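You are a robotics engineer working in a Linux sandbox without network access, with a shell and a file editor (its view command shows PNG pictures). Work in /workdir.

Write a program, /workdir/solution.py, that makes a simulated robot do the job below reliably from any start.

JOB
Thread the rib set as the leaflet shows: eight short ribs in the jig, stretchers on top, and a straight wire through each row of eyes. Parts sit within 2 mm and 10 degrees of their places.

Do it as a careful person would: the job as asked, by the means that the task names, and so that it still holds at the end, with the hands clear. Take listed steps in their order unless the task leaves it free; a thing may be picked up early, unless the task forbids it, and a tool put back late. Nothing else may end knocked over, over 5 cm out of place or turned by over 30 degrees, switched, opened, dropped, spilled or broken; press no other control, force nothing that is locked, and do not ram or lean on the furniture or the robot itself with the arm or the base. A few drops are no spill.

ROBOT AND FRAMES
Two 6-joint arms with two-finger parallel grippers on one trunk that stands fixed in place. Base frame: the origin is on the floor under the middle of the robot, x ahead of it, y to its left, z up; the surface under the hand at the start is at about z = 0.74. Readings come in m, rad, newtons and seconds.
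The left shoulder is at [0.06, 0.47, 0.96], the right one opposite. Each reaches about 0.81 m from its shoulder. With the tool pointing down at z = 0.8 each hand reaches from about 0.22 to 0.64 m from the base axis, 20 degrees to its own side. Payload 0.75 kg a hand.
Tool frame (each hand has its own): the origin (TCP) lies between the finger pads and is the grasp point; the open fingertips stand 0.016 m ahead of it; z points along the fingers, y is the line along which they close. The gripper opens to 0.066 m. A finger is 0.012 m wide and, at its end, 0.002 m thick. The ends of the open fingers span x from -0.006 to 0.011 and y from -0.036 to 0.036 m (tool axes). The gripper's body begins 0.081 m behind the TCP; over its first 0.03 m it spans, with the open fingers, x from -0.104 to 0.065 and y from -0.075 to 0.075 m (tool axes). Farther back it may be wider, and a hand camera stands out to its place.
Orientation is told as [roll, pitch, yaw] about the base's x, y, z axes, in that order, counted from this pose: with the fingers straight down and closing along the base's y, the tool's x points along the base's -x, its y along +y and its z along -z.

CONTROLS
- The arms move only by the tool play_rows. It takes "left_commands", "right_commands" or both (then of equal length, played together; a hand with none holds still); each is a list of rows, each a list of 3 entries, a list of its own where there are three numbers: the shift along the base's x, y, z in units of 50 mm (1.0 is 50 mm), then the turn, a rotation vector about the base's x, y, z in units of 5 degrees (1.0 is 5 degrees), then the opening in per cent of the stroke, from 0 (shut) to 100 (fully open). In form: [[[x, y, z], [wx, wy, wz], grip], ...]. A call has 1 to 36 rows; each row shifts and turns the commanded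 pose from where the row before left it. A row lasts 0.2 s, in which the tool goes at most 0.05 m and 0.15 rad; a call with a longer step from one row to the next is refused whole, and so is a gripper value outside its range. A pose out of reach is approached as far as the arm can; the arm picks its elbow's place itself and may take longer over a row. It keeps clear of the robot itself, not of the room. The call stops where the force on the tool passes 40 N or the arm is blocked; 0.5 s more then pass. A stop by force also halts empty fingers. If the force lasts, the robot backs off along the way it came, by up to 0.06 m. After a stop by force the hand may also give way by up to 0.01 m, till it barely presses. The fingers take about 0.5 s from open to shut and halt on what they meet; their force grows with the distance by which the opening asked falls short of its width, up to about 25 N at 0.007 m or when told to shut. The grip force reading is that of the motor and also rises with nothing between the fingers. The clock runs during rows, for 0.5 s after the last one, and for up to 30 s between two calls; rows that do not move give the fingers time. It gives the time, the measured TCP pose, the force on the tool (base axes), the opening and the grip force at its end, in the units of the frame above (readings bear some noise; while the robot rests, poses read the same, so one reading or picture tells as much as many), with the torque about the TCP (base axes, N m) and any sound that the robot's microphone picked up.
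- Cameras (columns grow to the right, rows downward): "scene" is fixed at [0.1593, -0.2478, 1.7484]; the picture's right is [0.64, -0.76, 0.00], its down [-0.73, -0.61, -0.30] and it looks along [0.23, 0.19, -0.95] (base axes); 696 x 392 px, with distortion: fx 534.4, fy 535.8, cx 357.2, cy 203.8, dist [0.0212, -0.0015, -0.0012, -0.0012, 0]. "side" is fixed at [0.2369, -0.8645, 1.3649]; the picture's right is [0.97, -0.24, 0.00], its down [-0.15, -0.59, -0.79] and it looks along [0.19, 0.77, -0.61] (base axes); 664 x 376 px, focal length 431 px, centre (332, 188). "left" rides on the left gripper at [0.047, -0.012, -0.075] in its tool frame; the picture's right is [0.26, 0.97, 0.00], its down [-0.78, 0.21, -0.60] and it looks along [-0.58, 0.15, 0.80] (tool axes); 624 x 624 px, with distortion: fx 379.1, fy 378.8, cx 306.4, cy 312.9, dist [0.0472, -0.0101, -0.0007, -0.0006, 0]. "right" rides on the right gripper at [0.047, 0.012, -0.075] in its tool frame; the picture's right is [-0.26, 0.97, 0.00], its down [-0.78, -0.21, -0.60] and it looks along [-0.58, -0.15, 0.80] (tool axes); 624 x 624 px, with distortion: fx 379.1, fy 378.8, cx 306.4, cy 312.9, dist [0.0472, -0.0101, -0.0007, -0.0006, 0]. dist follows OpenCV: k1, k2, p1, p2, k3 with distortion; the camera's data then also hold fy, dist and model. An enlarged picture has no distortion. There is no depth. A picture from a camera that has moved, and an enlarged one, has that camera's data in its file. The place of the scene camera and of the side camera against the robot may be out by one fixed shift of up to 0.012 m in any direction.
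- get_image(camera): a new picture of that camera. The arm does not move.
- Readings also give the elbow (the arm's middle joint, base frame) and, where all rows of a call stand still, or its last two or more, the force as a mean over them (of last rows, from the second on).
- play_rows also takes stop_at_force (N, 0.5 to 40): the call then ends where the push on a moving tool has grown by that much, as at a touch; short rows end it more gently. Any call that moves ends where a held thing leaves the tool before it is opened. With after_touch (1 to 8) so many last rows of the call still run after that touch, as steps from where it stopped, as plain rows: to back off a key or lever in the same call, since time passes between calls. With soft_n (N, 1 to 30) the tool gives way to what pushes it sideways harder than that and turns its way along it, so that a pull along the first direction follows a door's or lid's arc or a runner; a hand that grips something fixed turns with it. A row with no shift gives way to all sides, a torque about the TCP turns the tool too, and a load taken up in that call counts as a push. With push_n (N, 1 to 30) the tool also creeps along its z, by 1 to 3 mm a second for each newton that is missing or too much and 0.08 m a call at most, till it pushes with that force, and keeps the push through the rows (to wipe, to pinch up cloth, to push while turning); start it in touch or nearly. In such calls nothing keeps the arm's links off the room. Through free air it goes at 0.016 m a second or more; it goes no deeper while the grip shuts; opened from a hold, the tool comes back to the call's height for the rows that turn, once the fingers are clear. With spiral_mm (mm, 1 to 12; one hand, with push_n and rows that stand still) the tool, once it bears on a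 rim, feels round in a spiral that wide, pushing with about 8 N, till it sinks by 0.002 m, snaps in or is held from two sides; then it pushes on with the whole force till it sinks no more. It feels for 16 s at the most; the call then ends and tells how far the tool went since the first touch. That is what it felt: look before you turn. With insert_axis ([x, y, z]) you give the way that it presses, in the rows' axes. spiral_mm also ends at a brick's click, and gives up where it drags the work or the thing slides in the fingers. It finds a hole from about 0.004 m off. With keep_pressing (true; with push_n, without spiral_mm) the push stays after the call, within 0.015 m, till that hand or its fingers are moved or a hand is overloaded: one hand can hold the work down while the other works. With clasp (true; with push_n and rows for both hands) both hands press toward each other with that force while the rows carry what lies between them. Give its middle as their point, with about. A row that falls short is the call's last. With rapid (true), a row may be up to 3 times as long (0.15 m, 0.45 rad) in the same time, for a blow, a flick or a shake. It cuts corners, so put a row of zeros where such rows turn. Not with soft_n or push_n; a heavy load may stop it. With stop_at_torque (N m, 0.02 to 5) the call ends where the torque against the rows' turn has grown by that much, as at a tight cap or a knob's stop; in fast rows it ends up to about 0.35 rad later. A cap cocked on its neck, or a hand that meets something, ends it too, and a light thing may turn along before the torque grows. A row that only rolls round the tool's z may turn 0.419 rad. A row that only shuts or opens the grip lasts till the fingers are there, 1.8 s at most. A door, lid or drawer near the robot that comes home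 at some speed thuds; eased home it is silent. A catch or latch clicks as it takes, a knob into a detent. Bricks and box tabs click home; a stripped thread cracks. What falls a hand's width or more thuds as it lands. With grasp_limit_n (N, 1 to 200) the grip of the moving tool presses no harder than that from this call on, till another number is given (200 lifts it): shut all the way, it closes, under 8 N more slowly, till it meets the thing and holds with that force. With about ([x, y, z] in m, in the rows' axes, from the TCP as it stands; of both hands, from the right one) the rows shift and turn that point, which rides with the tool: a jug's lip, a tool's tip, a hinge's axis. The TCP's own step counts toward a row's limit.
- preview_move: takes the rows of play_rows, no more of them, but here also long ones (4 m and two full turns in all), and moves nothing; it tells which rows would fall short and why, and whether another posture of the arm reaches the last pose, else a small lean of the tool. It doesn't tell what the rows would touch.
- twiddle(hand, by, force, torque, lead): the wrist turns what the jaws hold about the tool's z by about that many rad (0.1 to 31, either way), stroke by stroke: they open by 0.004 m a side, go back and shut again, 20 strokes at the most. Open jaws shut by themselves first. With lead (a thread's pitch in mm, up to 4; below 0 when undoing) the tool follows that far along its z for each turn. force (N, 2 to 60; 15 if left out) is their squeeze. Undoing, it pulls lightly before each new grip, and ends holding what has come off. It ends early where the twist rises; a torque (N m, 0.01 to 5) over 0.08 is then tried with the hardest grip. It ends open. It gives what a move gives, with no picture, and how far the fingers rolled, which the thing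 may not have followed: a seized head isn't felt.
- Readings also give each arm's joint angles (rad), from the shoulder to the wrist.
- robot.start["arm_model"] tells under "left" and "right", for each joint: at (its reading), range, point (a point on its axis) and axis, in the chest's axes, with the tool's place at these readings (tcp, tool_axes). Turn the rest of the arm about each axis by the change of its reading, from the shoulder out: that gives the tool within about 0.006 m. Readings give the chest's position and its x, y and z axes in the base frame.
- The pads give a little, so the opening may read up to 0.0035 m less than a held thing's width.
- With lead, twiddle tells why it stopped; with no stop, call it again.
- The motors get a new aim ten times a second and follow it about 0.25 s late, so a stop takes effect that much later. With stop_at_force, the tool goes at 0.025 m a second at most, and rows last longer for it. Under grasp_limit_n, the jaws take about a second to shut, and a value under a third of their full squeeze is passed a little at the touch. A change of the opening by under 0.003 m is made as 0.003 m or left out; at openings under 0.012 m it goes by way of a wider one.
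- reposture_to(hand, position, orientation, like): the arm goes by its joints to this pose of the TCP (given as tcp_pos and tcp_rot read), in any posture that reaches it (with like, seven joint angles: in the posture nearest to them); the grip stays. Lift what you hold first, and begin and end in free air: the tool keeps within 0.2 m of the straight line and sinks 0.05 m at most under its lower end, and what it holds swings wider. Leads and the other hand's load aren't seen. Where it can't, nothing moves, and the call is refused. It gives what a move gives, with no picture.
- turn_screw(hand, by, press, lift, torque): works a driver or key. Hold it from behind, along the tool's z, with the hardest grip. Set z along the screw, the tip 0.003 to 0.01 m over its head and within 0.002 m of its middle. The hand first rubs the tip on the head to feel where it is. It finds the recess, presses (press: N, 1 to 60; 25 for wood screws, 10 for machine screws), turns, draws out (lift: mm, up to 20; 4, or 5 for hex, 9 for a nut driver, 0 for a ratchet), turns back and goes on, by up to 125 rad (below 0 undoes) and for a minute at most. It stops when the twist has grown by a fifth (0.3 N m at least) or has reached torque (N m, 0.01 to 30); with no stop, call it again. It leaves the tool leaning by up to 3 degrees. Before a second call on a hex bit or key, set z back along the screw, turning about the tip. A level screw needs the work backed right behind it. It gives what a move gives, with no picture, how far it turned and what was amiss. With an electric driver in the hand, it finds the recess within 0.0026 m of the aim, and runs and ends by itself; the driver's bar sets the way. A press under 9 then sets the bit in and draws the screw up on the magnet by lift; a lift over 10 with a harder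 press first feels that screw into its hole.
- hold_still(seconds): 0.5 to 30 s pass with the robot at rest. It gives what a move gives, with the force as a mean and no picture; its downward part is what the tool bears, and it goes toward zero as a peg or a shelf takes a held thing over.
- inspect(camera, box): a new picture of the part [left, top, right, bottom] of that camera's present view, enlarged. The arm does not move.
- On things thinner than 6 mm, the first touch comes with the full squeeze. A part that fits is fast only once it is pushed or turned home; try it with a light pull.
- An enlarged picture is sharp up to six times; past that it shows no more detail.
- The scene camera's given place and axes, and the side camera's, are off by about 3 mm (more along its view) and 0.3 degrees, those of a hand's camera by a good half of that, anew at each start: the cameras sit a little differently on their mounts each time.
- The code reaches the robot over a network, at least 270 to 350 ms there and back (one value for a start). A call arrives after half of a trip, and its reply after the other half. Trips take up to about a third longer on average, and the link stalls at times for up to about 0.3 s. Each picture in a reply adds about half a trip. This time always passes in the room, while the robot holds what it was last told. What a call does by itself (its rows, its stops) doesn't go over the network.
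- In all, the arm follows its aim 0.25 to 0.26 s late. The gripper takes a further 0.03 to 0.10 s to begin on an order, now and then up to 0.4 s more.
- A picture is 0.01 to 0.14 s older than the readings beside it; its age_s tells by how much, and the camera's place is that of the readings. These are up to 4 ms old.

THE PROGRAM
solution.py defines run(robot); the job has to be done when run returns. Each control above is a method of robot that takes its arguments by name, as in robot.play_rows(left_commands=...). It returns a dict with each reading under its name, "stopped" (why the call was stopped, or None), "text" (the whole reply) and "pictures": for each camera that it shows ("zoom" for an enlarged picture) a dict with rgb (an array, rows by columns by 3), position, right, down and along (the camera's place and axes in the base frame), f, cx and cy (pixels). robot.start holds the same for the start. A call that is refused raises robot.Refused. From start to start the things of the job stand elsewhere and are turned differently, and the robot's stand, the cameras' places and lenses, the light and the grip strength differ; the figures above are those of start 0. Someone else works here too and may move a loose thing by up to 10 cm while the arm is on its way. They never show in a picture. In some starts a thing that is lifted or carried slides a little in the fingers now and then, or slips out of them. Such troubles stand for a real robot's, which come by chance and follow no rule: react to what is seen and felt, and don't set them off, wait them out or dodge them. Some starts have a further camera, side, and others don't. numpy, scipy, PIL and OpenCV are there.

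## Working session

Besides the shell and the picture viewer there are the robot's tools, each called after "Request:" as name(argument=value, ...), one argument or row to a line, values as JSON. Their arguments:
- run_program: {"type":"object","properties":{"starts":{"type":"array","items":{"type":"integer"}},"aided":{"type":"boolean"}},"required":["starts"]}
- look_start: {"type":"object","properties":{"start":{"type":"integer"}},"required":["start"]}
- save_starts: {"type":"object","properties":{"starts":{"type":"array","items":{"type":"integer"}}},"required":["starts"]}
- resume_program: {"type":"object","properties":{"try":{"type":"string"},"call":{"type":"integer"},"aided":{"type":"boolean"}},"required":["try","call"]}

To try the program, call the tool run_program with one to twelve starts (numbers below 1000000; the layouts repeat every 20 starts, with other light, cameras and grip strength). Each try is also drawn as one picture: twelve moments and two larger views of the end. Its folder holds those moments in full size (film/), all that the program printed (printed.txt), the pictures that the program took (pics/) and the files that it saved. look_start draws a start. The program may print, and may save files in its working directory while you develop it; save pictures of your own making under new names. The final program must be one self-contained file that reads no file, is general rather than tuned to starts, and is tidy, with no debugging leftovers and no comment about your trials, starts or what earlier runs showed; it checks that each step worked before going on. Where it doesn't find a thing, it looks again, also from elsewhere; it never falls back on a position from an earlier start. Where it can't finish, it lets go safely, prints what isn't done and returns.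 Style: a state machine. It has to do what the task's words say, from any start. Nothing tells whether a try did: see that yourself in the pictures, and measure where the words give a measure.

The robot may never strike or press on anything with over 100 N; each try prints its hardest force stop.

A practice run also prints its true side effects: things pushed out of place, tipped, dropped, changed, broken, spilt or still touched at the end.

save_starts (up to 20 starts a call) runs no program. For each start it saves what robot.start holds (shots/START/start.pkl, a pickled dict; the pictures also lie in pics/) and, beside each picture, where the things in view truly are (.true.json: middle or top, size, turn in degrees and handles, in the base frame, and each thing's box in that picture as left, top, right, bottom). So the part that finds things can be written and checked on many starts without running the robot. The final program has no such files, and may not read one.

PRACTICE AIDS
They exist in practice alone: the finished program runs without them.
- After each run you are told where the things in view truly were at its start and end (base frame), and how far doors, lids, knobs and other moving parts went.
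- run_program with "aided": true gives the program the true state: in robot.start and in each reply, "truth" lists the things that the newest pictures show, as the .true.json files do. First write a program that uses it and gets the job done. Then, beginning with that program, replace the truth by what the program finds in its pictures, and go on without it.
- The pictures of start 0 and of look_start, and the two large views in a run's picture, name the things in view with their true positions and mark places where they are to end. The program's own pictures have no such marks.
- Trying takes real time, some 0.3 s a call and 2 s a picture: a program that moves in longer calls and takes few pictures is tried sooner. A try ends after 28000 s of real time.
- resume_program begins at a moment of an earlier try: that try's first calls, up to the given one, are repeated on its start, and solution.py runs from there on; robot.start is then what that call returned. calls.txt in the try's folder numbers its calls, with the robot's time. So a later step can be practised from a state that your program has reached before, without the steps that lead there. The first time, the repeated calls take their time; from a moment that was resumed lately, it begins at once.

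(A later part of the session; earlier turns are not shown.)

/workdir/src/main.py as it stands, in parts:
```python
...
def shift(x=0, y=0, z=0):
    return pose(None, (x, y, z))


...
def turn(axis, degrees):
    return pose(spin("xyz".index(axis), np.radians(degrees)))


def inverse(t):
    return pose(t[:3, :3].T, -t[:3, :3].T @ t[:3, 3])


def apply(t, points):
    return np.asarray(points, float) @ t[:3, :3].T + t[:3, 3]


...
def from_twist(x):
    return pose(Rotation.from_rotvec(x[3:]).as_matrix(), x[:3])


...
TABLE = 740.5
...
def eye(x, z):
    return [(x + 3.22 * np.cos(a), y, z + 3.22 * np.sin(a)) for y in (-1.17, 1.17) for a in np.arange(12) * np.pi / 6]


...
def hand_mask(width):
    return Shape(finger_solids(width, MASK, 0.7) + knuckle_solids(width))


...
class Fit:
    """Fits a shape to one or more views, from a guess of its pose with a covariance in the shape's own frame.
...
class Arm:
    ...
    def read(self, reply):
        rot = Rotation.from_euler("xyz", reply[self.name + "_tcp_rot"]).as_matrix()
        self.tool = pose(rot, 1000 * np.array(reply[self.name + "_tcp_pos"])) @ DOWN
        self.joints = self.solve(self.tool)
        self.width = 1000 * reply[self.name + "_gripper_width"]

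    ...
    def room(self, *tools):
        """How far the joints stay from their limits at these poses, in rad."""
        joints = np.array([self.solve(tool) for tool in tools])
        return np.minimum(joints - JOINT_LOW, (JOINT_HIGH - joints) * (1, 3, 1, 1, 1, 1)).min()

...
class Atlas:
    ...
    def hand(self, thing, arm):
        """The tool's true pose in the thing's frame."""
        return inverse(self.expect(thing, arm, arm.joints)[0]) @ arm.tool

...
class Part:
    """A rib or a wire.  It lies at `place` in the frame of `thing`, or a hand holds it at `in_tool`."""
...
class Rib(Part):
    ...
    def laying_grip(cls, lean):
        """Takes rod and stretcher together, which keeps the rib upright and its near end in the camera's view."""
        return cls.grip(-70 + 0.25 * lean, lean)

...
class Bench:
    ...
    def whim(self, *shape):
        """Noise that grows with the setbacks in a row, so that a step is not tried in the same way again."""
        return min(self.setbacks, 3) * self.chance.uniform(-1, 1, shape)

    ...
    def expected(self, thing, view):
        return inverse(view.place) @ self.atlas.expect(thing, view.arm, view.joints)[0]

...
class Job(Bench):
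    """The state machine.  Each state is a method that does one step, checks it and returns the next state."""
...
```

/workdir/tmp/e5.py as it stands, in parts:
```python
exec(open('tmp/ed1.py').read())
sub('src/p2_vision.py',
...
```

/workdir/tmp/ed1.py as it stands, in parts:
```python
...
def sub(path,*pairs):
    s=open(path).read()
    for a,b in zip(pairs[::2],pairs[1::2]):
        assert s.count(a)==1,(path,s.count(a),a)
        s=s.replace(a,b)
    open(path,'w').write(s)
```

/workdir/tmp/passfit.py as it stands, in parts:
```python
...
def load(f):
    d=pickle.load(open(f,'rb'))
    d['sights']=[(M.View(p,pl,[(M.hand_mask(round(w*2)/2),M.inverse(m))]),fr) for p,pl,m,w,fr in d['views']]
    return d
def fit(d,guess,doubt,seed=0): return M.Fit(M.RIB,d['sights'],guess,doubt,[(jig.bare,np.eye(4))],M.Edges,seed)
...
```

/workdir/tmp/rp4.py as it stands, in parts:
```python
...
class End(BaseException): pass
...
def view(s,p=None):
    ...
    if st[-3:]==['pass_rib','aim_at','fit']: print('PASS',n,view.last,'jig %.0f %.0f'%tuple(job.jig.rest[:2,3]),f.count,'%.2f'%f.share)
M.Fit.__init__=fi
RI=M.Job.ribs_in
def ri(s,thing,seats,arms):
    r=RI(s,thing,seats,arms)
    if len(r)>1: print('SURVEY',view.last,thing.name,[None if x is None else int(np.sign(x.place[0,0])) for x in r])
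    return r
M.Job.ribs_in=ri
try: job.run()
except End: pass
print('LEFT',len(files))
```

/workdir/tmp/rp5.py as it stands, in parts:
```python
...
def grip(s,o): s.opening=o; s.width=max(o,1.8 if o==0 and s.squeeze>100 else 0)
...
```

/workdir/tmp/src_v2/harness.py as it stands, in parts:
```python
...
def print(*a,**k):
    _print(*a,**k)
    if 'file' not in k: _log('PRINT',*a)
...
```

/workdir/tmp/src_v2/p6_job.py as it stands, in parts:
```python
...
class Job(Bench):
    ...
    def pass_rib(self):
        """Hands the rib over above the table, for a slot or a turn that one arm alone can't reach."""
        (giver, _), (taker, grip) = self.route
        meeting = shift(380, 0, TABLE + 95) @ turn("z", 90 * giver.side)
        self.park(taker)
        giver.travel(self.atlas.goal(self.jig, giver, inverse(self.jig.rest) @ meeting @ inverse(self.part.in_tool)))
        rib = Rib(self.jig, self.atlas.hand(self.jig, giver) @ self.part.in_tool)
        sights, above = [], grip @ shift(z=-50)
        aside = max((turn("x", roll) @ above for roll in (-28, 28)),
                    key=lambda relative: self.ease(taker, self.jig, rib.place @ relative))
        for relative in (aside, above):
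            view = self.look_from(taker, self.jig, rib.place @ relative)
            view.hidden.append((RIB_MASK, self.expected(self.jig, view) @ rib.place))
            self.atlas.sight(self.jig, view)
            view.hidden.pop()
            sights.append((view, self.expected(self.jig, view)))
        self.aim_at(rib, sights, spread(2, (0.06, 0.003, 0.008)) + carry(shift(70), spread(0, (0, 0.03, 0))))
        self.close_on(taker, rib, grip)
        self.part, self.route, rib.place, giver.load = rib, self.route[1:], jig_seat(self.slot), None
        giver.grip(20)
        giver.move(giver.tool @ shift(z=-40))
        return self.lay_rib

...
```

View /workdir/tmp/s1.png

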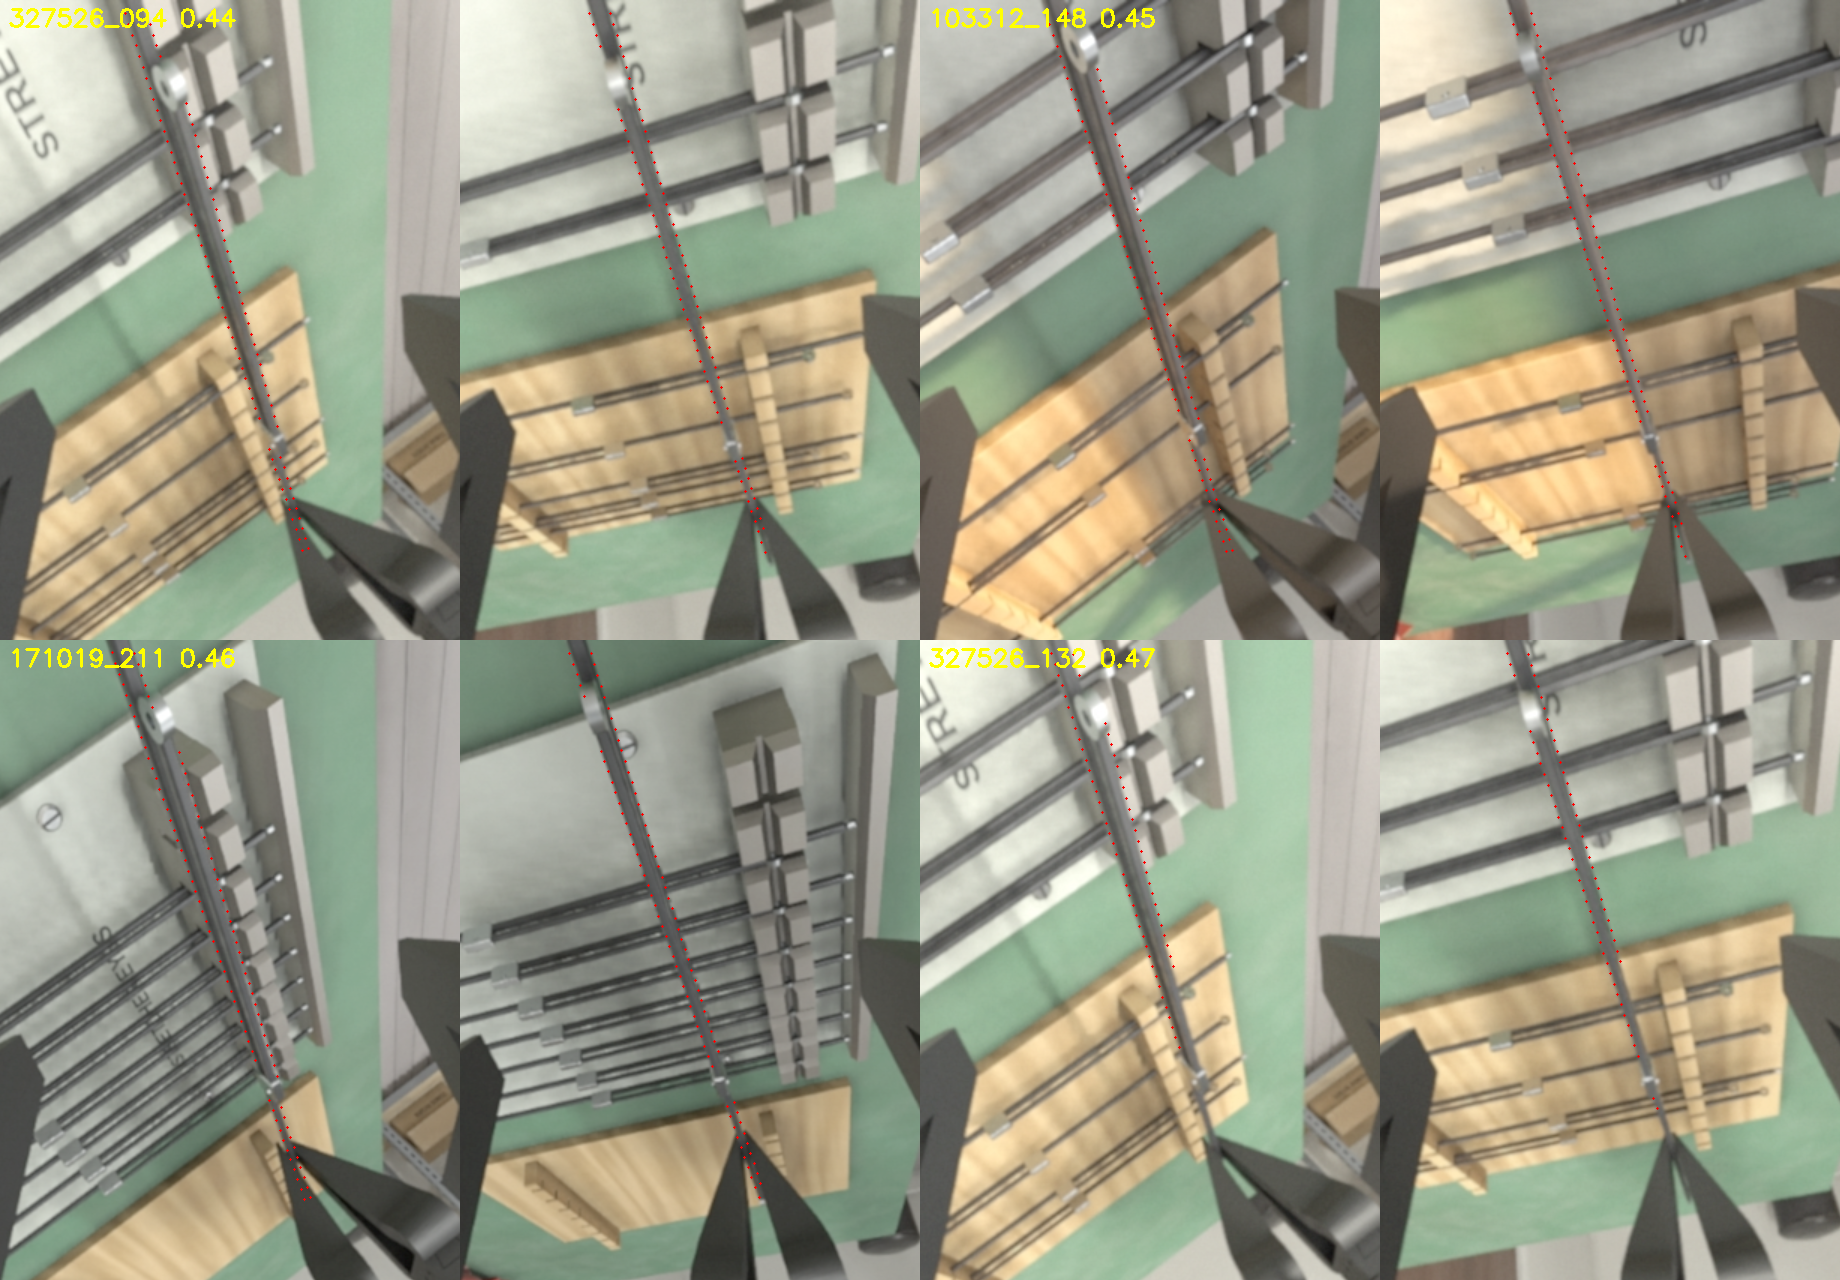

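```bash
cd /workdir && cat > tmp/passfit2.py <<'E'
import sys; sys.path.insert(0,'tmp')
from passfit import *
np.set_printoptions(precision=2,suppress=True,linewidth=200)
rng=np.random.default_rng(0); res={}
for f in sorted(glob.glob('tmp/pass/*.pkl')):
    d=load(f); true=fit(d,d['place'],d['doubt']).pose
    for mode in ('plain','mask'):
        if mode=='mask':
            for v,fr in d['sights']: v.hidden.append((M.hand_mask(2.0),fr@d['place']@M.Rib.grip(70,0)))
        for k in range(4):
            g=true@M.from_twist(rng.normal(size=6)*(1,1.3,1.5,.01,.004,.005))@M.shift(70)@M.turn('y',rng.normal()*1.3)@M.shift(-70)
            a=fit(d,g,d['doubt']); e=(M.apply(M.inverse(true)@a.pose,[(-70,0,0)])-(-70,0,0))[0,1:]
            res.setdefault((mode,'true'),[]).append((a.share,*np.abs(e)))
        for y in (-20,20):
            a=fit(d,true@M.shift(0,y,0),d['doubt']); res.setdefault((mode,'false'),[]).append((a.share,0,0))
for k,v in res.items():
    v=np.array(v); print(k,len(v),'share pct',np.percentile(v[:,0],[0,2,10,50,90,98,100]),'err y',np.percentile(v[:,1],[50,90,100]),'z',np.percentile(v[:,2],[50,90,100]))
v=np.array(res['mask','true']); print(v[np.argsort(v[:,0])[:12]]); print(v[np.argsort(-v[:,2])[:8]])
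E
python3 tmp/passfit2.py
```

```text
('plain', 'true') 148 share pct [0.39 0.44 0.48 0.62 0.76 0.8  0.81] err y [0.01 0.02 1.3 ] z [0.03 0.11 1.21]
('plain', 'false') 74 share pct [0.06 0.06 0.08 0.17 0.32 0.46 0.47] err y [0. 0. 0.] z [0. 0. 0.]
('mask', 'true') 148 share pct [0.45 0.48 0.53 0.65 0.83 0.89 0.9 ] err y [0.01 0.04 1.33] z [0.03 0.25 1.03]
('mask', 'false') 74 share pct [0.06 0.06 0.08 0.17 0.35 0.46 0.47] err y [0. 0. 0.] z [0. 0. 0.]
[[0.45 0.02 0.27]
 [0.48 0.   0.  ]
 [0.48 0.01 0.03]
 [0.48 0.02 0.08]
 [0.48 0.   0.04]
 [0.49 0.02 0.05]
 [0.49 0.04 0.25]
 [0.5  0.03 0.16]
 [0.52 0.04 0.25]
 [0.52 0.05 0.3 ]
 [0.52 0.01 0.3 ]
 [0.53 0.01 0.28]]
[[0.63 0.23 1.03]
 [0.61 1.33 0.91]
 [0.61 0.22 0.87]
 [0.53 0.63 0.79]
 [0.6  0.1  0.62]
 [0.62 0.09 0.6 ]
 [0.63 0.08 0.57]
 [0.63 0.   0.53]]
```

```bash
cd /workdir && cat > tmp/reach.py <<'E'
import sys,pickle,numpy as np
sys.path.insert(0,'/workdir'); import solution as M
class R:
    class Refused(Exception): pass
    start=pickle.load(open('shots/237602/start.pkl','rb'))
j=M.Job(R()); j.jig.rest=np.eye(4)
firsts=[M.Rib.grip(70,l) for l in (0,-15,10,-25)]
for giver in j.arms:
  taker=giver.mate
  for x in (330,345,360,380,400,420,440,460):
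    m=M.shift(x,0,M.TABLE+95)@M.turn('z',90*giver.side); g=[];t=[]
    for f in firsts: g.append(giver.room(m@f))
    for lean in (0,10,15,20,25,30,35):
        grip=M.Rib.laying_grip(lean); above=grip@M.shift(z=-50)
        t.append(min(taker.room(m@grip,m@above),max(taker.room(m@M.turn('x',r)@above) for r in(-28,28))))
    print(giver.name,x,np.round(g,2),np.round(t,2))
E
python3 tmp/reach.py
python3 - <<'E'
s=open('/workdir/tmp/rp4.py').read()
s=s.replace("M.Fit.__init__=fi","""M.Fit.__init__=fi
B=M.Rib.bands; PF=M.Part.fit
def pf(p,*a,**k):
    pf.last=PF(p,*a,**k); return pf.last
def bb(r,sights):
    b=B(r,sights)
    if r.thing is job.rack: print('BAND',view.last,'%.0f'%r.place[1,3],int(np.sign(r.place[0,0])),'match %.2f'%pf.last,np.round(b.ravel(),2))
    if int(view.last[:3])>60: raise End()
    return b
M.Rib.bands=bb; M.Part.fit=pf""")
open('/workdir/tmp/rp6.py','w').write(s)
E
cd /workdir && python3 tmp/rp6.py 039 103312 | head -70
```

```text
left 330 [0.41 0.59 0.34 0.42] [0.75 0.56 0.61 0.52 0.44 0.37 0.33]
left 345 [0.43 0.62 0.36 0.45] [0.75 0.51 0.61 0.55 0.47 0.4  0.36]
left 360 [0.46 0.64 0.39 0.48] [0.74 0.48 0.57 0.57 0.49 0.43 0.39]
left 380 [0.49 0.68 0.42 0.52] [0.69 0.48 0.45 0.58 0.53 0.47 0.43]
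left 400 [0.52 0.72 0.45 0.56] [0.6  0.47 0.34 0.45 0.57 0.51 0.47]
left 420 [0.55 0.74 0.39 0.6 ] [0.5  0.47 0.34 0.28 0.43 0.55 0.51]
left 440 [0.51 0.75 0.26 0.64] [0.38 0.48 0.35 0.22 0.26 0.42 0.55]
left 460 [0.39 0.69 0.07 0.69] [0.23 0.49 0.36 0.24 0.13 0.23 0.39]
right 330 [0.41 0.59 0.34 0.42] [0.75 0.56 0.61 0.52 0.44 0.37 0.33]
right 345 [0.43 0.62 0.36 0.45] [0.75 0.51 0.61 0.55 0.47 0.4  0.36]
right 360 [0.46 0.64 0.39 0.48] [0.74 0.48 0.57 0.57 0.49 0.43 0.39]
right 380 [0.49 0.68 0.42 0.52] [0.69 0.48 0.45 0.58 0.53 0.47 0.43]
right 400 [0.52 0.72 0.45 0.56] [0.6  0.47 0.34 0.45 0.57 0.51 0.47]
right 420 [0.55 0.74 0.39 0.6 ] [0.5  0.47 0.34 0.28 0.43 0.55 0.51]
right 440 [0.51 0.75 0.26 0.64] [0.38 0.48 0.35 0.22 0.26 0.42 0.55]
right 460 [0.39 0.69 0.07 0.69] [0.23 0.49 0.36 0.24 0.13 0.23 0.39]
FIT  calibrate/calibrate 110 0.83 0.70
FIT  calibrate/calibrate 111 0.83 0.65
FIT 005_left survey/ribs_in/overviews/overview/slant/locate/sight 348 0.84 0.79
FIT 010_right survey/ribs_in/overviews/slant/locate/sight 321 0.71 0.65
FIT 010_right survey/ribs_in/overviews/slant/locate/sight 321 0.72 0.66
FIT 010_right survey/ribs_in/overviews/slant/locate/sight 321 0.72 0.65
FIT 010_right survey/ribs_in/overviews/slant/locate/sight 320 0.71 0.65
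SURVEY 010_right jig [None, None, None, None, None, None, None, None]
FIT 015_left survey/ribs_in/overviews/overview/slant/locate/sight 161 0.80 0.30
FIT 015_left survey/ribs_in/overviews/overview/slant/locate/sight 161 0.80 0.30
FIT 015_left survey/ribs_in/overviews/overview/slant/locate/sight 161 0.80 0.30
FIT 015_left survey/ribs_in/overviews/overview/slant/locate/sight 161 0.80 0.30
FIT 024_left survey/ribs_in/overviews/overview/slant/locate/sight 185 0.77 0.34
FIT 024_left survey/ribs_in/overviews/overview/slant/locate/sight 185 0.77 0.34
FIT 024_left survey/ribs_in/overviews/overview/slant/locate/sight 185 0.77 0.33
FIT 024_left survey/ribs_in/overviews/overview/slant/locate/sight 185 0.77 0.33
FIT 033_left survey/ribs_in/overviews/overview/slant/locate/sight 227 0.84 0.45
FIT 033_left survey/ribs_in/overviews/overview/slant/locate/sight 227 0.84 0.45
FIT 033_left survey/ribs_in/overviews/overview/slant/locate/sight 227 0.84 0.45
FIT 033_left survey/ribs_in/overviews/overview/slant/locate/sight 227 0.84 0.45
FIT 038_right survey/ribs_in/overviews/slant/locate/sight 196 0.75 0.29
FIT 038_right survey/ribs_in/overviews/slant/locate/sight 196 0.75 0.27
BAND 038_right 84 1 match 0.82 [0.74 4.47 0.85 3.53]
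BAND 038_right 84 -1 match 0.61 [0.84 3.28 0.75 4.45]
BAND 038_right 60 1 match 0.76 [0.81 5.41 0.79 3.14]
BAND 038_right 60 -1 match 0.49 [0.75 3.02 0.8  5.29]
BAND 038_right 36 1 match 0.52 [0.73 3.39 1.06 5.71]
BAND 038_right 36 -1 match 0.79 [1.06 5.73 0.73 3.39]
BAND 038_right 12 1 match 0.82 [0.76 6.14 0.85 3.27]
BAND 038_right 12 -1 match 0.52 [0.85 3.27 0.76 6.12]
BAND 038_right -12 1 match 0.90 [0.77 6.61 0.75 3.15]
BAND 038_right -12 -1 match 0.61 [0.75 3.15 0.77 6.63]
BAND 038_right -36 1 match 0.62 [0.69 3.53 0.86 6.87]
BAND 038_right -36 -1 match 0.87 [0.86 6.75 0.69 3.56]
BAND 038_right -60 1 match 0.92 [0.76 6.98 0.59 3.48]
BAND 038_right -60 -1 match 0.64 [0.59 3.3  0.75 7.04]
BAND 038_right -84 1 match 0.93 [0. 0. 0. 0.]
BAND 038_right -84 -1 match 0.84 [0. 0. 0. 0.]
SURVEY 038_right rib holder [1, 1, -1, 1, 1, -1, 1, None]
Setback: a rib is missing.
FIT 043_left survey/ribs_in/overviews/overview/slant/locate/sight 351 0.85 0.79
FIT 048_right survey/ribs_in/overviews/slant/locate/sight 352 0.69 0.63
SURVEY 048_right jig [None, None, None, None, None, None, None, None]
FIT 052_left survey/ribs_in/overviews/overview/slant/locate/sight 181 0.79 0.39
FIT 052_left survey/ribs_in/overviews/overview/slant/locate/sight 181 0.79 0.38
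FIT 057_right survey/ribs_in/overviews/slant/locate/sight 185 0.73 0.34
FIT 057_right survey/ribs_in/overviews/slant/locate/sight 185 0.73 0.34
BAND 057_right 84 1 match 0.79 [0.54 4.42 0.7  3.98]
BAND 057_right 84 -1 match 0.60 [0.68 4.   0.53 4.33]
BAND 057_right 60 1 match 0.85 [0.6  5.77 0.82 3.45]
BAND 057_right 60 -1 match 0.56 [0.83 3.47 0.59 5.77]
BAND 057_right 36 1 match 0.57 [0.54 2.85 1.   6.33]
BAND 057_right 36 -1 match 0.76 [0.99 6.33 0.54 2.86]
BAND 057_right 12 1 match 0.77 [0.63 6.26 0.88 3.7 ]
BAND 057_right 12 -1 match 0.57 [0.88 3.72 0.63 6.27]
BAND 057_right -12 1 match 0.91 [0.58 6.23 0.76 3.25]
BAND 057_right -12 -1 match 0.58 [0.75 3.27 0.58 6.22]
BAND 057_right -35 1 match 0.63 [0.53 3.24 0.89 6.21]
BAND 057_right -35 -1 match 0.83 [0.89 6.25 0.53 3.26]
BAND 057_right -60 1 match 0.87 [0.65 6.48 0.73 2.87]
BAND 057_right -59 -1 match 0.59 [0.74 2.94 0.64 6.5 ]
BAND 057_right -83 1 match 0.78 [0.44 5.44 0.61 2.55]
BAND 057_right -83 -1 match 0.55 [0.61 2.64 0.44 5.46]
SURVEY 057_right rib holder [1, 1, -1, 1, 1, -1, 1, 1]
FIT 061_left take_rib/take/locate/sight 255 0.75 0.25
FIT 061_left take_rib/take/locate/sight 255 0.76 0.25
FIT 061_left take_rib/take/aim_at/pf/fit 103 0.83 0.78
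FIT 065_left take_rib/take/close_on/sight 183 0.81 0.44
FIT 065_left take_rib/take/close_on/sight 183 0.81 0.44
FIT 065_left take_rib/take/close_on/pf/fit 122 0.74 0.65
```

```bash
cd /workdir && cp -r src tmp/src_v3 && cat build.sh && cat tmp/ed1.py | head -20 && python3 - <<'E'
exec(open('tmp/ed1.py').read())
sub('src/p6_job.py',
'''        meeting = shift(380, 0, TABLE + 95) @ turn("z", 90 * giver.side)
''','''        meeting = shift(380 + 15 * self.whim(), 0, TABLE + 95) @ turn("z", 90 * giver.side)
''',
'''        rib = Rib(self.jig, self.atlas.hand(self.jig, giver) @ self.part.in_tool)
        sights, above = [], grip @ shift(z=-50)
''','''        giving, sights, above = self.atlas.hand(self.jig, giver), [], grip @ shift(z=-50)
        rib = Rib(self.jig, giving @ self.part.in_tool)
''',
'''            view.hidden.pop()
            sights.append((view, self.expected(self.jig, view)))
''','''            frame = self.expected(self.jig, view)
            view.hidden[-1] = (hand_mask(round(giver.width)), frame @ giving)
            sights.append((view, frame))
''')
E
diff -r src tmp/src_v3; sed -n 1,60p src/harness.py
```

```text
#!/bin/bash
cd /workdir
cat src/p[0-9]_*.py > src/final.py
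sed 's/^        self.count, self.share = len(weight), weight.mean()$/&; self.weights, self.found, self.cov = weight, marks, np.linalg.inv(self.info + prior)/' src/final.py > src/main.py
if [ "$1" = final ]; then cp src/final.py solution.py; else cat src/main.py src/harness.py $1 > solution.py; fi
python3 -m py_compile solution.py
import re
def sub(path,*pairs):
    s=open(path).read()
    for a,b in zip(pairs[::2],pairs[1::2]):
        assert s.count(a)==1,(path,s.count(a),a)
        s=s.replace(a,b)
    open(path,'w').write(s)
diff -r src/p6_job.py tmp/src_v3/p6_job.py
150c150
<         meeting = shift(380 + 15 * self.whim(), 0, TABLE + 95) @ turn("z", 90 * giver.side)
---
>         meeting = shift(380, 0, TABLE + 95) @ turn("z", 90 * giver.side)
153,154c153,154
<         giving, sights, above = self.atlas.hand(self.jig, giver), [], grip @ shift(z=-50)
<         rib = Rib(self.jig, giving @ self.part.in_tool)
---
>         rib = Rib(self.jig, self.atlas.hand(self.jig, giver) @ self.part.in_tool)
>         sights, above = [], grip @ shift(z=-50)
161,163c161,162
<             frame = self.expected(self.jig, view)
<             view.hidden[-1] = (hand_mask(round(giver.width)), frame @ giving)
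<             sights.append((view, frame))
---
>             view.hidden.pop()
>             sights.append((view, self.expected(self.jig, view)))


# ===================================================================== DEVELOPMENT HARNESS (not in the final program)
import pickle as _pk, time as _tm, sys as _sys, traceback as _tb
np.set_printoptions(precision=2, suppress=True, linewidth=200)
def heading(t): return np.degrees(np.arctan2(t[1,0],t[0,0]))
class _H:
    calls=[]; n=0; t=0; t0=0; f=None; overlays=True
def _log(*a):
    if _H.f is None: _H.f=open('log.txt','w')
    print('%4d %6.1f'%(_H.n,_H.t),*a,file=_H.f,flush=True)
def _tw(x): return '['+' '.join('%.2f'%v for v in x[:3])+' |'+' '.join('%.1f'%(v*1e3) for v in x[3:])+']'
class _Spy:
    def __init__(s,robot): s._r=robot; s.start=robot.start; s.Refused=robot.Refused
    def __getattr__(s,name):
        fn=getattr(s._r,name)
        def call(**k):
            _H.n+=1
            r=fn(**k); _H.t=r.get('time',_H.t)
            _H.calls.append((name,k,{a:(b if a!='pictures' else {c:{x:y for x,y in p.items() if x!='rgb'} for c,p in b.items()}) for a,b in r.items()}))
            _truth(r)
            if name=='play_rows':
                h='left' if 'left_commands' in k else 'right'; rows=k[h+'_commands']
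                snd=[l for l in r['text'].split('\n') if any(w in l.lower() for w in('sound','heard','thud','click'))]
                _log('  rows',h[0],len(rows),'w %.1f'%(r[h+'_gripper_width']*1e3),'ff',r[h+'_finger_force'],'F',r[h+'_contact_force'],r['stopped'] or '',*snd)
            return r
        return call
def _wrap(cls,name,after):
    orig=getattr(cls,name)
    def f(self,*a,**k):
        r=orig(self,*a,**k); after(self,r,*a,**k); return r
    f.__name__=name; setattr(cls,name,f)
def _tag(self,r,*a,**k): self.n=_H.n; self.fits=[]
_wrap(View,'__init__',_tag)
def _overlay(view):
    im=np.clip(255*(view.rgb/255.)**.7,0,255).astype(np.uint8)
    for j,f in enumerate(view.fits):
        n=0
        for part,frame in f.found:
            w=f.weights[n:n+len(part)];n+=len(part)
            if part.view is view:
                for (u,v),ww in zip(view.project(apply(frame@f.pose,part.points)),w): cv2.circle(im,(int(u*16),int(v*16)),14,((0,255,0) if f.shape and len(f.shape.solids)>8 else (0,200,255)) if ww>.3 else (255,0,0),-1,cv2.LINE_AA,4)
    cv2.imwrite('o%04d_%s.jpg'%(view.n,view.arm.name[0] if view.arm else 's'),im[:,:,::-1],[cv2.IMWRITE_JPEG_QUALITY,88])
def _fit(self,r,shape,sights,guess,cov,others=(),kind=None,seed=0):
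    names={id(v):k for k,v in globals().items() if isinstance(v,Shape)}
    x=to_twist(inverse(guess)@self.pose)
    _log('  fit',names.get(id(shape),len(shape.solids) if shape else 'wire'),'n',self.count,'share %.2f weak %.2f'%(self.share,self.weakest),_tw(x),'sd',_tw(np.sqrt(np.diag(self.cov))) if self.count else '')
    if self.count and _H.overlays:
        for v,_ in sights: v.fits.append(self); _overlay(v)
_wrap(Fit,'__init__',_fit)
_wrap(Arm,'move',lambda s,r,*g,**k:_log('  move',s.name[0],'at',np.round(s.tool[:3,3]),'miss',_tw(to_twist(inverse(g[-1])@s.tool)),'q',s.joints))
_wrap(Arm,'travel',lambda s,r,g,*a,**k:_log('  travel',s.name[0],'at',np.round(s.tool[:3,3]),'miss',_tw(to_twist(inverse(g)@s.tool)),'q',s.joints))
def _we(*a):
    r=_wire_end(*a); _log('  wire_end',a[2],r); return r
_wire_end=wire_end; wire_end=_we
_wrap(Atlas,'sight',lambda s,r,t,v,*a,**k:_log('  sight',t.name,'ok' if r is not None else 'FAILED'))
def _ft(*a):
    r=joint_gap(*a); _log('  gap',r)
    return r
Rib.offset=staticmethod(_ft)
```

```bash
cd /workdir && cat src/final.py > /dev/null && cat src/p[0-9]_*.py > src/final.py && cat src/final.py - > solution.py <<'E'


# development: hand over at the extremes of the meeting place, and stop after the ribs
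import sys as _sys
_W, _far = Job.whim, itertools.cycle((3, -3, 1.5, -1.5))
def _whim(self, *shape):
    if _sys._getframe(1).f_code.co_name == "pass_rib":
        self.last = next(_far); return self.last
    return _W(self, *shape)
Job.whim = _whim
_A = Job.aim_at
def _aim(self, part, sights, doubt=Part.KNOWN):
    if len(sights) == 2:
        f = Fit(part.shape, sights, part.place, doubt, [(part.thing.bare, np.eye(4))], part.marks)
        print("pass x %.0f n %d share %.2f" % (380 + 15 * self.last, f.count, f.share), np.round(apply(inverse(part.place) @ f.pose, (-70, 0, 0))[1:], 1))
    _A(self, part, sights, doubt)
Job.aim_at = _aim
Job.take_wire = lambda self: self.finish
E
python3 -m py_compile solution.py && echo ok
```

```text
ok
```

Request:
run_program(
  starts=[327526,338640,316411,125514,237602,171019,103312,259804],
)

```text
start 327526: the program ran to its end; ended at 630 s after 245 calls; force stops 0; side effects: none; picture: runs/044_start327526/film.png
truly, at the start (base frame, m): threading jig middle [0.46, -0.115, 0.756], turned -90.0 degrees; short black rib middle [0.457, 0.229, 0.764], turned -90.0 degrees; short black rib middle [0.457, 0.205, 0.764], turned -90.0 degrees; short black rib middle [0.463, 0.181, 0.764], turned 90.0 degrees; short black rib middle [0.457, 0.157, 0.764], turned -90.0 degrees; short black rib middle [0.457, 0.133, 0.764], turned -90.0 degrees; short black rib middle [0.463, 0.109, 0.764], turned 90.0 degrees; short black rib middle [0.457, 0.085, 0.764], turned -90.0 degrees; short black rib middle [0.457, 0.061, 0.764], turned -90.0 degrees; straight wire middle [0.457, -0.378, 0.759], turned -92.0 degrees; straight wire middle [0.421, -0.376, 0.759], turned -92.0 degrees; long rib holder middle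 [0.46, 0.145, 0.754], turned -90.0 degrees; wire holder middle [0.439, -0.377, 0.75], turned -92.0 degrees
truly, at the end (base frame, m): threading jig middle [0.46, -0.115, 0.756], turned -90.0 degrees; short black rib middle [0.457, -0.082, 0.765], turned -90.0 degrees; short black rib middle [0.457, -0.104, 0.765], turned -90.0 degrees; short black rib middle [0.457, -0.148, 0.765], turned -90.0 degrees; short black rib middle [0.457, -0.126, 0.765], turned -90.0 degrees; short black rib middle [0.456, -0.038, 0.765], turned -90.0 degrees; short black rib middle [0.456, -0.17, 0.765], turned -90.0 degrees; short black rib middle [0.457, -0.06, 0.765], turned -90.0 degrees; short black rib middle [0.457, -0.192, 0.765], turned -90.0 degrees; straight wire middle [0.457, -0.378, 0.759], turned -92.0 degrees; straight wire middle [0.421, -0.376, 0.759], turned -92.0 degrees; wire holder middle [0.439, -0.377, 0.75], turned -92.0 degrees; long rib holder middle [0.46, 0.145, 0.754], turned -90.0 degrees
pass x 425 n 169 share 0.56 [0.1 3.5]
pass x 335 n 161 share 0.64 [1.6 0.6]
pass x 402 n 166 share 0.58 [1.1 2.5]
pass x 358 n 168 share 0.56 [ 0.9 -0.6]
pass x 425 n 182 share 0.81 [-0.5 -0.1]
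Not done: the wire through the top eyes.
Not done: the wire through the stretcher eyes.

start 338640: the program ran to its end; ended at 623 s after 241 calls; force stops 0; side effects: none; picture: runs/044_start338640/film.png
truly, at the start (base frame, m): threading jig middle [0.41, -0.115, 0.756], turned -90.0 degrees; short black rib middle [0.407, 0.229, 0.764], turned -90.0 degrees; short black rib middle [0.407, 0.205, 0.764], turned -90.0 degrees; short black rib middle [0.413, 0.181, 0.764], turned 90.0 degrees; short black rib middle [0.407, 0.157, 0.764], turned -90.0 degrees; short black rib middle [0.407, 0.133, 0.764], turned -90.0 degrees; short black rib middle [0.413, 0.109, 0.764], turned 90.0 degrees; short black rib middle [0.407, 0.085, 0.764], turned -90.0 degrees; short black rib middle [0.407, 0.061, 0.764], turned -90.0 degrees; straight wire middle [0.401, -0.405, 0.759], turned -110.0 degrees; straight wire middle [0.367, -0.392, 0.759], turned -110.0 degrees; long rib holder middle [0.41, 0.145, 0.754], turned -90.0 degrees; wire holder middle [0.384, -0.399, 0.75], turned -110.0 degrees
truly, at the end (base frame, m): threading jig middle [0.41, -0.115, 0.756], turned -90.0 degrees; short black rib middle [0.407, -0.148, 0.765], turned -90.0 degrees; short black rib middle [0.406, -0.17, 0.765], turned -90.0 degrees; short black rib middle [0.406, -0.082, 0.765], turned -90.0 degrees; short black rib middle [0.407, -0.038, 0.765], turned -90.0 degrees; short black rib middle [0.407, -0.126, 0.765], turned -90.0 degrees; short black rib middle [0.407, -0.192, 0.765], turned -90.0 degrees; short black rib middle [0.407, -0.06, 0.765], turned -90.0 degrees; short black rib middle [0.407, -0.104, 0.765], turned -90.0 degrees; straight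 wire middle [0.401, -0.405, 0.759], turned -110.0 degrees; straight wire middle [0.367, -0.392, 0.759], turned -110.0 degrees; wire holder middle [0.384, -0.399, 0.75], turned -110.0 degrees; long rib holder middle [0.41, 0.145, 0.754], turned -90.0 degrees
pass x 425 n 168 share 0.71 [-0.   2.1]
pass x 335 n 168 share 0.59 [1.1 0.7]
pass x 402 n 187 share 0.84 [1. 3.]
pass x 358 n 198 share 0.84 [0.7 2.4]
pass x 425 n 192 share 0.88 [ 0.5 -0.1]
Not done: the wire through the top eyes.
Not done: the wire through the stretcher eyes.

start 316411: the program ran to its end; ended at 617 s after 236 calls; force stops 0; side effects: none; picture: runs/044_start316411/film.png
truly, at the start (base frame, m): threading jig middle [0.46, -0.065, 0.756], turned -90.0 degrees; short black rib middle [0.457, 0.279, 0.764], turned -90.0 degrees; short black rib middle [0.457, 0.255, 0.764], turned -90.0 degrees; short black rib middle [0.463, 0.231, 0.764], turned 90.0 degrees; short black rib middle [0.457, 0.207, 0.764], turned -90.0 degrees; short black rib middle [0.457, 0.183, 0.764], turned -90.0 degrees; short black rib middle [0.463, 0.159, 0.764], turned 90.0 degrees; short black rib middle [0.457, 0.135, 0.764], turned -90.0 degrees; short black rib middle [0.457, 0.111, 0.764], turned -90.0 degrees; straight wire middle [0.481, -0.362, 0.759], turned -112.0 degrees; straight wire middle [0.448, -0.349, 0.759], turned -112.0 degrees; long rib holder middle [0.46, 0.195, 0.754], turned -90.0 degrees; wire holder middle [0.465, -0.356, 0.75], turned -112.0 degrees
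truly, at the end (base frame, m): threading jig middle [0.46, -0.065, 0.756], turned -90.0 degrees; short black rib middle [0.456, 0.012, 0.765], turned -90.0 degrees; short black rib middle [0.457, -0.076, 0.765], turned -90.0 degrees; short black rib middle [0.456, -0.098, 0.765], turned -90.0 degrees; short black rib middle [0.456, -0.01, 0.765], turned -90.0 degrees; short black rib middle [0.457, -0.12, 0.765], turned -90.0 degrees; short black rib middle [0.457, -0.142, 0.765], turned -90.0 degrees; short black rib middle [0.457, -0.054, 0.765], turned -90.0 degrees; short black rib middle [0.457, -0.032, 0.765], turned -90.0 degrees; straight wire middle [0.481, -0.362, 0.759], turned -112.0 degrees; straight wire middle [0.448, -0.349, 0.759], turned -112.0 degrees; wire holder middle [0.465, -0.356, 0.75], turned -112.0 degrees; long rib holder middle [0.46, 0.196, 0.754], turned -90.0 degrees
pass x 425 n 170 share 0.64 [-1.3  5. ]
pass x 335 n 167 share 0.75 [ 0.2 -2.5]
pass x 402 n 169 share 0.58 [1.2 1.2]
pass x 358 n 176 share 0.64 [0.4 0.1]
Not done: the wire through the top eyes.
Not done: the wire through the stretcher eyes.

start 125514: the program ran to its end; ended at 634 s after 238 calls; force stops 0; side effects: none; picture: runs/044_start125514/film.png
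truly, at the start (base frame, m): threading jig middle [0.41, -0.115, 0.756], turned -90.0 degrees; short black rib middle [0.407, 0.229, 0.764], turned -90.0 degrees; short black rib middle [0.407, 0.205, 0.764], turned -90.0 degrees; short black rib middle [0.413, 0.181, 0.764], turned 90.0 degrees; short black rib middle [0.407, 0.157, 0.764], turned -90.0 degrees; short black rib middle [0.407, 0.133, 0.764], turned -90.0 degrees; short black rib middle [0.413, 0.109, 0.764], turned 90.0 degrees; short black rib middle [0.407, 0.085, 0.764], turned -90.0 degrees; short black rib middle [0.407, 0.061, 0.764], turned -90.0 degrees; straight wire middle [0.471, -0.403, 0.759], turned -80.0 degrees; straight wire middle [0.435, -0.409, 0.759], turned -80.0 degrees; long rib holder middle [0.41, 0.145, 0.754], turned -90.0 degrees
truly, at the end (base frame, m): threading jig middle [0.41, -0.115, 0.756], turned -90.0 degrees; short black rib middle [0.406, -0.148, 0.765], turned -90.0 degrees; short black rib middle [0.406, -0.17, 0.765], turned -90.0 degrees; short black rib middle [0.406, -0.104, 0.765], turned -90.0 degrees; short black rib middle [0.407, -0.038, 0.765], turned -90.0 degrees; short black rib middle [0.407, -0.126, 0.765], turned -90.0 degrees; short black rib middle [0.406, -0.192, 0.765], turned -90.0 degrees; short black rib middle [0.407, -0.06, 0.765], turned -90.0 degrees; short black rib middle [0.407, -0.082, 0.765], turned -90.0 degrees; straight wire middle [0.471, -0.403, 0.759], turned -80.0 degrees; straight wire middle [0.435, -0.409, 0.759], turned -80.0 degrees; wire holder middle [0.453, -0.406, 0.75], turned -80.0 degrees; long rib holder middle [0.41, 0.146, 0.754], turned -90.0 degrees
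pass x 425 n 165 share 0.72 [0.2 0.6]
pass x 335 n 171 share 0.68 [  1.3 -10.4]
pass x 402 n 187 share 0.83 [1.3 2.9]
pass x 358 n 195 share 0.85 [1.4 2.5]
pass x 425 n 196 share 0.87 [1.6 0.3]
Not done: the wire through the top eyes.
Not done: the wire through the stretcher eyes.

start 237602: the program ran to its end; ended at 575 s after 218 calls; force stops 0; side effects: none; picture: runs/044_start237602/film.png
truly, at the start (base frame, m): threading jig middle [0.51, 0.035, 0.756], turned -90.0 degrees; short black rib middle [0.507, 0.379, 0.764], turned -90.0 degrees; short black rib middle [0.507, 0.355, 0.764], turned -90.0 degrees; short black rib middle [0.513, 0.331, 0.764], turned 90.0 degrees; short black rib middle [0.507, 0.307, 0.764], turned -90.0 degrees; short black rib middle [0.507, 0.283, 0.764], turned -90.0 degrees; short black rib middle [0.513, 0.259, 0.764], turned 90.0 degrees; short black rib middle [0.507, 0.235, 0.764], turned -90.0 degrees; short black rib middle [0.507, 0.211, 0.764], turned -90.0 degrees; straight wire middle [0.566, -0.255, 0.759], turned -72.0 degrees; straight wire middle [0.532, -0.267, 0.759], turned -72.0 degrees; long rib holder middle [0.51, 0.295, 0.754], turned -90.0 degrees; wire holder middle [0.549, -0.261, 0.75], turned -72.0 degrees
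truly, at the end (base frame, m): threading jig middle [0.51, 0.035, 0.756], turned -90.0 degrees; short black rib middle [0.506, 0.09, 0.765], turned -90.0 degrees; short black rib middle [0.507, 0.068, 0.765], turned -90.0 degrees; short black rib middle [0.507, 0.112, 0.765], turned -90.0 degrees; short black rib middle [0.506, 0.046, 0.765], turned -90.0 degrees; short black rib middle [0.507, -0.02, 0.765], turned -90.0 degrees; short black rib middle [0.507, -0.042, 0.765], turned -90.0 degrees; short black rib middle [0.507, 0.024, 0.765], turned -90.0 degrees; short black rib middle [0.507, 0.002, 0.765], turned -90.0 degrees; straight wire middle [0.566, -0.255, 0.759], turned -72.0 degrees; straight wire middle [0.532, -0.267, 0.759], turned -72.0 degrees; long rib holder middle [0.51, 0.293, 0.754], turned -90.0 degrees; wire holder middle [0.549, -0.261, 0.75], turned -72.0 degrees; red rosette middle [0.535, -0.775, 0.76], turned -90.0 degrees
pass x 425 n 167 share 0.49 [0.6 2.8]
pass x 335 n 145 share 0.64 [-0.4  4.5]
Not done: the wire through the top eyes.
Not done: the wire through the stretcher eyes.

start 171019: the program ran to its end; ended at 544 s after 205 calls; force stops 0; side effects: none; picture: runs/044_start171019/film.png
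truly, at the start (base frame, m): threading jig middle [0.46, 0.035, 0.756], turned -90.0 degrees; short black rib middle [0.457, 0.379, 0.764], turned -90.0 degrees; short black rib middle [0.457, 0.355, 0.764], turned -90.0 degrees; short black rib middle [0.463, 0.331, 0.764], turned 90.0 degrees; short black rib middle [0.457, 0.307, 0.764], turned -90.0 degrees; short black rib middle [0.457, 0.283, 0.764], turned -90.0 degrees; short black rib middle [0.463, 0.259, 0.764], turned 90.0 degrees; short black rib middle [0.457, 0.235, 0.764], turned -90.0 degrees; short black rib middle [0.457, 0.211, 0.764], turned -90.0 degrees; straight wire middle [0.494, -0.265, 0.759], turned -86.0 degrees; straight wire middle [0.459, -0.268, 0.759], turned -86.0 degrees; long rib holder middle [0.46, 0.295, 0.754], turned -90.0 degrees; wire holder middle [0.476, -0.267, 0.75], turned -86.0 degrees; rib set leaflet middle [0.767, 0.062, 0.873], turned -89.0 degrees
truly, at the end (base frame, m): threading jig middle [0.46, 0.035, 0.756], turned -90.0 degrees; short black rib middle [0.457, 0.068, 0.765], turned -90.0 degrees; short black rib middle [0.456, 0.046, 0.765], turned -90.0 degrees; short black rib middle [0.456, 0.112, 0.765], turned -90.0 degrees; short black rib middle [0.457, 0.024, 0.765], turned -90.0 degrees; short black rib middle [0.457, 0.09, 0.765], turned -90.0 degrees; short black rib middle [0.456, -0.042, 0.765], turned -90.0 degrees; short black rib middle [0.457, 0.002, 0.765], turned -90.0 degrees; short black rib middle [0.456, -0.02, 0.765], turned -90.0 degrees; straight wire middle [0.494, -0.265, 0.759], turned -86.0 degrees; straight wire middle [0.459, -0.268, 0.759], turned -86.0 degrees; long rib holder middle [0.46, 0.295, 0.754], turned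 -90.0 degrees; wire holder middle [0.476, -0.267, 0.75], turned -86.0 degrees; red rosette middle [0.485, -0.775, 0.76], turned -90.0 degrees; buffer spring middle [0.55, -0.775, 0.762], turned -90.0 degrees
pass x 425 n 171 share 0.54 [0.5 2.3]
Not done: the wire through the top eyes.
Not done: the wire through the stretcher eyes.

start 103312: the program ran to its end; ended at 718 s after 255 calls; force stops 0; side effects: none; picture: runs/044_start103312/film.png
truly, at the start (base frame, m): threading jig middle [0.41, -0.115, 0.756], turned -90.0 degrees; short black rib middle [0.411, 0.232, 0.764], turned -88.0 degrees; short black rib middle [0.411, 0.208, 0.764], turned -88.0 degrees; short black rib middle [0.419, 0.184, 0.764], turned 92.0 degrees; short black rib middle [0.413, 0.16, 0.764], turned -88.0 degrees; short black rib middle [0.414, 0.136, 0.764], turned -88.0 degrees; short black rib middle [0.421, 0.112, 0.764], turned 92.0 degrees; short black rib middle [0.415, 0.088, 0.764], turned -88.0 degrees; short black rib middle [0.416, 0.064, 0.764], turned -88.0 degrees; straight wire middle [0.455, -0.405, 0.759], turned -126.0 degrees; straight wire middle [0.426, -0.384, 0.759], turned -126.0 degrees; long rib holder middle [0.417, 0.148, 0.754], turned -88.0 degrees; wire holder middle [0.441, -0.394, 0.75], turned -126.0 degrees; red cloth middle [0.743, 0.295, 0.761], its own corners [[0.693, 0.401, 0.755], [0.747, 0.332, 0.741], [0.676, 0.146, 0.741], [0.781, 0.347, 0.741]], 27% lying open
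truly, at the end (base frame, m): threading jig middle [0.41, -0.115, 0.756], turned -90.0 degrees; short black rib middle [0.407, -0.148, 0.765], turned -90.0 degrees; short black rib middle [0.406, -0.17, 0.765], turned -90.0 degrees; short black rib middle [0.406, -0.104, 0.765], turned -90.0 degrees; short black rib middle [0.406, -0.082, 0.765], turned -90.0 degrees; short black rib middle [0.406, -0.038, 0.765], turned -90.0 degrees; short black rib middle [0.407, -0.192, 0.765], turned -90.0 degrees; short black rib middle [0.406, -0.06, 0.765], turned -90.0 degrees; short black rib middle [0.406, -0.126, 0.765], turned -90.0 degrees; straight wire middle [0.455, -0.405, 0.759], turned -126.0 degrees; straight wire middle [0.426, -0.384, 0.759], turned -126.0 degrees; wire holder middle [0.441, -0.394, 0.75], turned -126.0 degrees; long rib holder middle [0.416, 0.147, 0.754], turned -88.0 degrees
Setback: a rib is missing.
pass x 425 n 164 share 0.56 [0.  2.6]
pass x 335 n 184 share 0.50 [0.4 0.9]
pass x 402 n 198 share 0.75 [1.1 2.7]
pass x 358 n 194 share 0.73 [ 0.6 -0.8]
Not done: the wire through the top eyes.
Not done: the wire through the stretcher eyes.

start 259804: the program ran to its end; ended at 586 s after 218 calls; force stops 0; side effects: none; picture: runs/044_start259804/film.png
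truly, at the start (base frame, m): threading jig middle [0.41, -0.065, 0.756], turned -90.0 degrees; short black rib middle [0.406, 0.279, 0.764], turned -90.0 degrees; short black rib middle [0.407, 0.255, 0.764], turned -90.0 degrees; short black rib middle [0.413, 0.231, 0.764], turned 90.0 degrees; short black rib middle [0.407, 0.207, 0.764], turned -90.0 degrees; short black rib middle [0.407, 0.183, 0.764], turned -90.0 degrees; short black rib middle [0.413, 0.159, 0.764], turned 90.0 degrees; short black rib middle [0.407, 0.135, 0.764], turned -90.0 degrees; short black rib middle [0.407, 0.111, 0.764], turned -90.0 degrees; straight wire middle [0.425, -0.335, 0.759], turned -96.0 degrees; straight wire middle [0.389, -0.332, 0.759], turned -96.0 degrees; long rib holder middle [0.41, 0.195, 0.754], turned -90.0 degrees; wire holder middle [0.407, -0.334, 0.75], turned -96.0 degrees; rib set leaflet middle [0.717, -0.17, 0.873], turned -91.0 degrees
truly, at the end (base frame, m): threading jig middle [0.41, -0.065, 0.756], turned -90.0 degrees; short black rib middle [0.407, -0.098, 0.765], turned -90.0 degrees; short black rib middle [0.406, -0.142, 0.765], turned -90.0 degrees; short black rib middle [0.407, -0.12, 0.765], turned -90.0 degrees; short black rib middle [0.406, 0.012, 0.765], turned -90.0 degrees; short black rib middle [0.407, -0.01, 0.765], turned -90.0 degrees; short black rib middle [0.406, -0.032, 0.765], turned -90.0 degrees; short black rib middle [0.406, -0.075, 0.765], turned -90.0 degrees; short black rib middle [0.406, -0.054, 0.765], turned -90.0 degrees; straight wire middle [0.425, -0.335, 0.759], turned -96.0 degrees; straight wire middle [0.389, -0.332, 0.759], turned -96.0 degrees; wire holder middle [0.407, -0.334, 0.75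], turned -96.0 degrees; long rib holder middle [0.41, 0.195, 0.754], turned -90.0 degrees
pass x 425 n 163 share 0.67 [0.3 2.5]
pass x 335 n 165 share 0.59 [ 0.2 -0.2]
pass x 402 n 185 share 0.85 [0.8 2.7]
Not done: the wire through the top eyes.
Not done: the wire through the stretcher eyes.
```

```bash
cd /workdir && ./build.sh final && cp solution.py tmp/final_v4.py && diff tmp/final_v3.py solution.py; awk 'length>120' solution.py | wc -l; grep -n "open(\|pickle\|truth\b\|_sys\|development" solution.py; tail -4 solution.py
```

```text
1389c1389
<         meeting = shift(380, 0, TABLE + 95) @ turn("z", 90 * giver.side)
---
>         meeting = shift(380 + 15 * self.whim(), 0, TABLE + 95) @ turn("z", 90 * giver.side)
1392,1393c1392,1393
<         rib = Rib(self.jig, self.atlas.hand(self.jig, giver) @ self.part.in_tool)
<         sights, above = [], grip @ shift(z=-50)
---
>         giving, sights, above = self.atlas.hand(self.jig, giver), [], grip @ shift(z=-50)
>         rib = Rib(self.jig, giving @ self.part.in_tool)
1400,1401c1400,1402
<             view.hidden.pop()
<             sights.append((view, self.expected(self.jig, view)))
---
>             frame = self.expected(self.jig, view)
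>             view.hidden[-1] = (hand_mask(round(giver.width)), frame @ giving)
>             sights.append((view, frame))
0
4:parts; from these fits the program learns how far each arm's readings lie from the truth, and from its own moves how


def run(robot):
    Job(robot).run()
```

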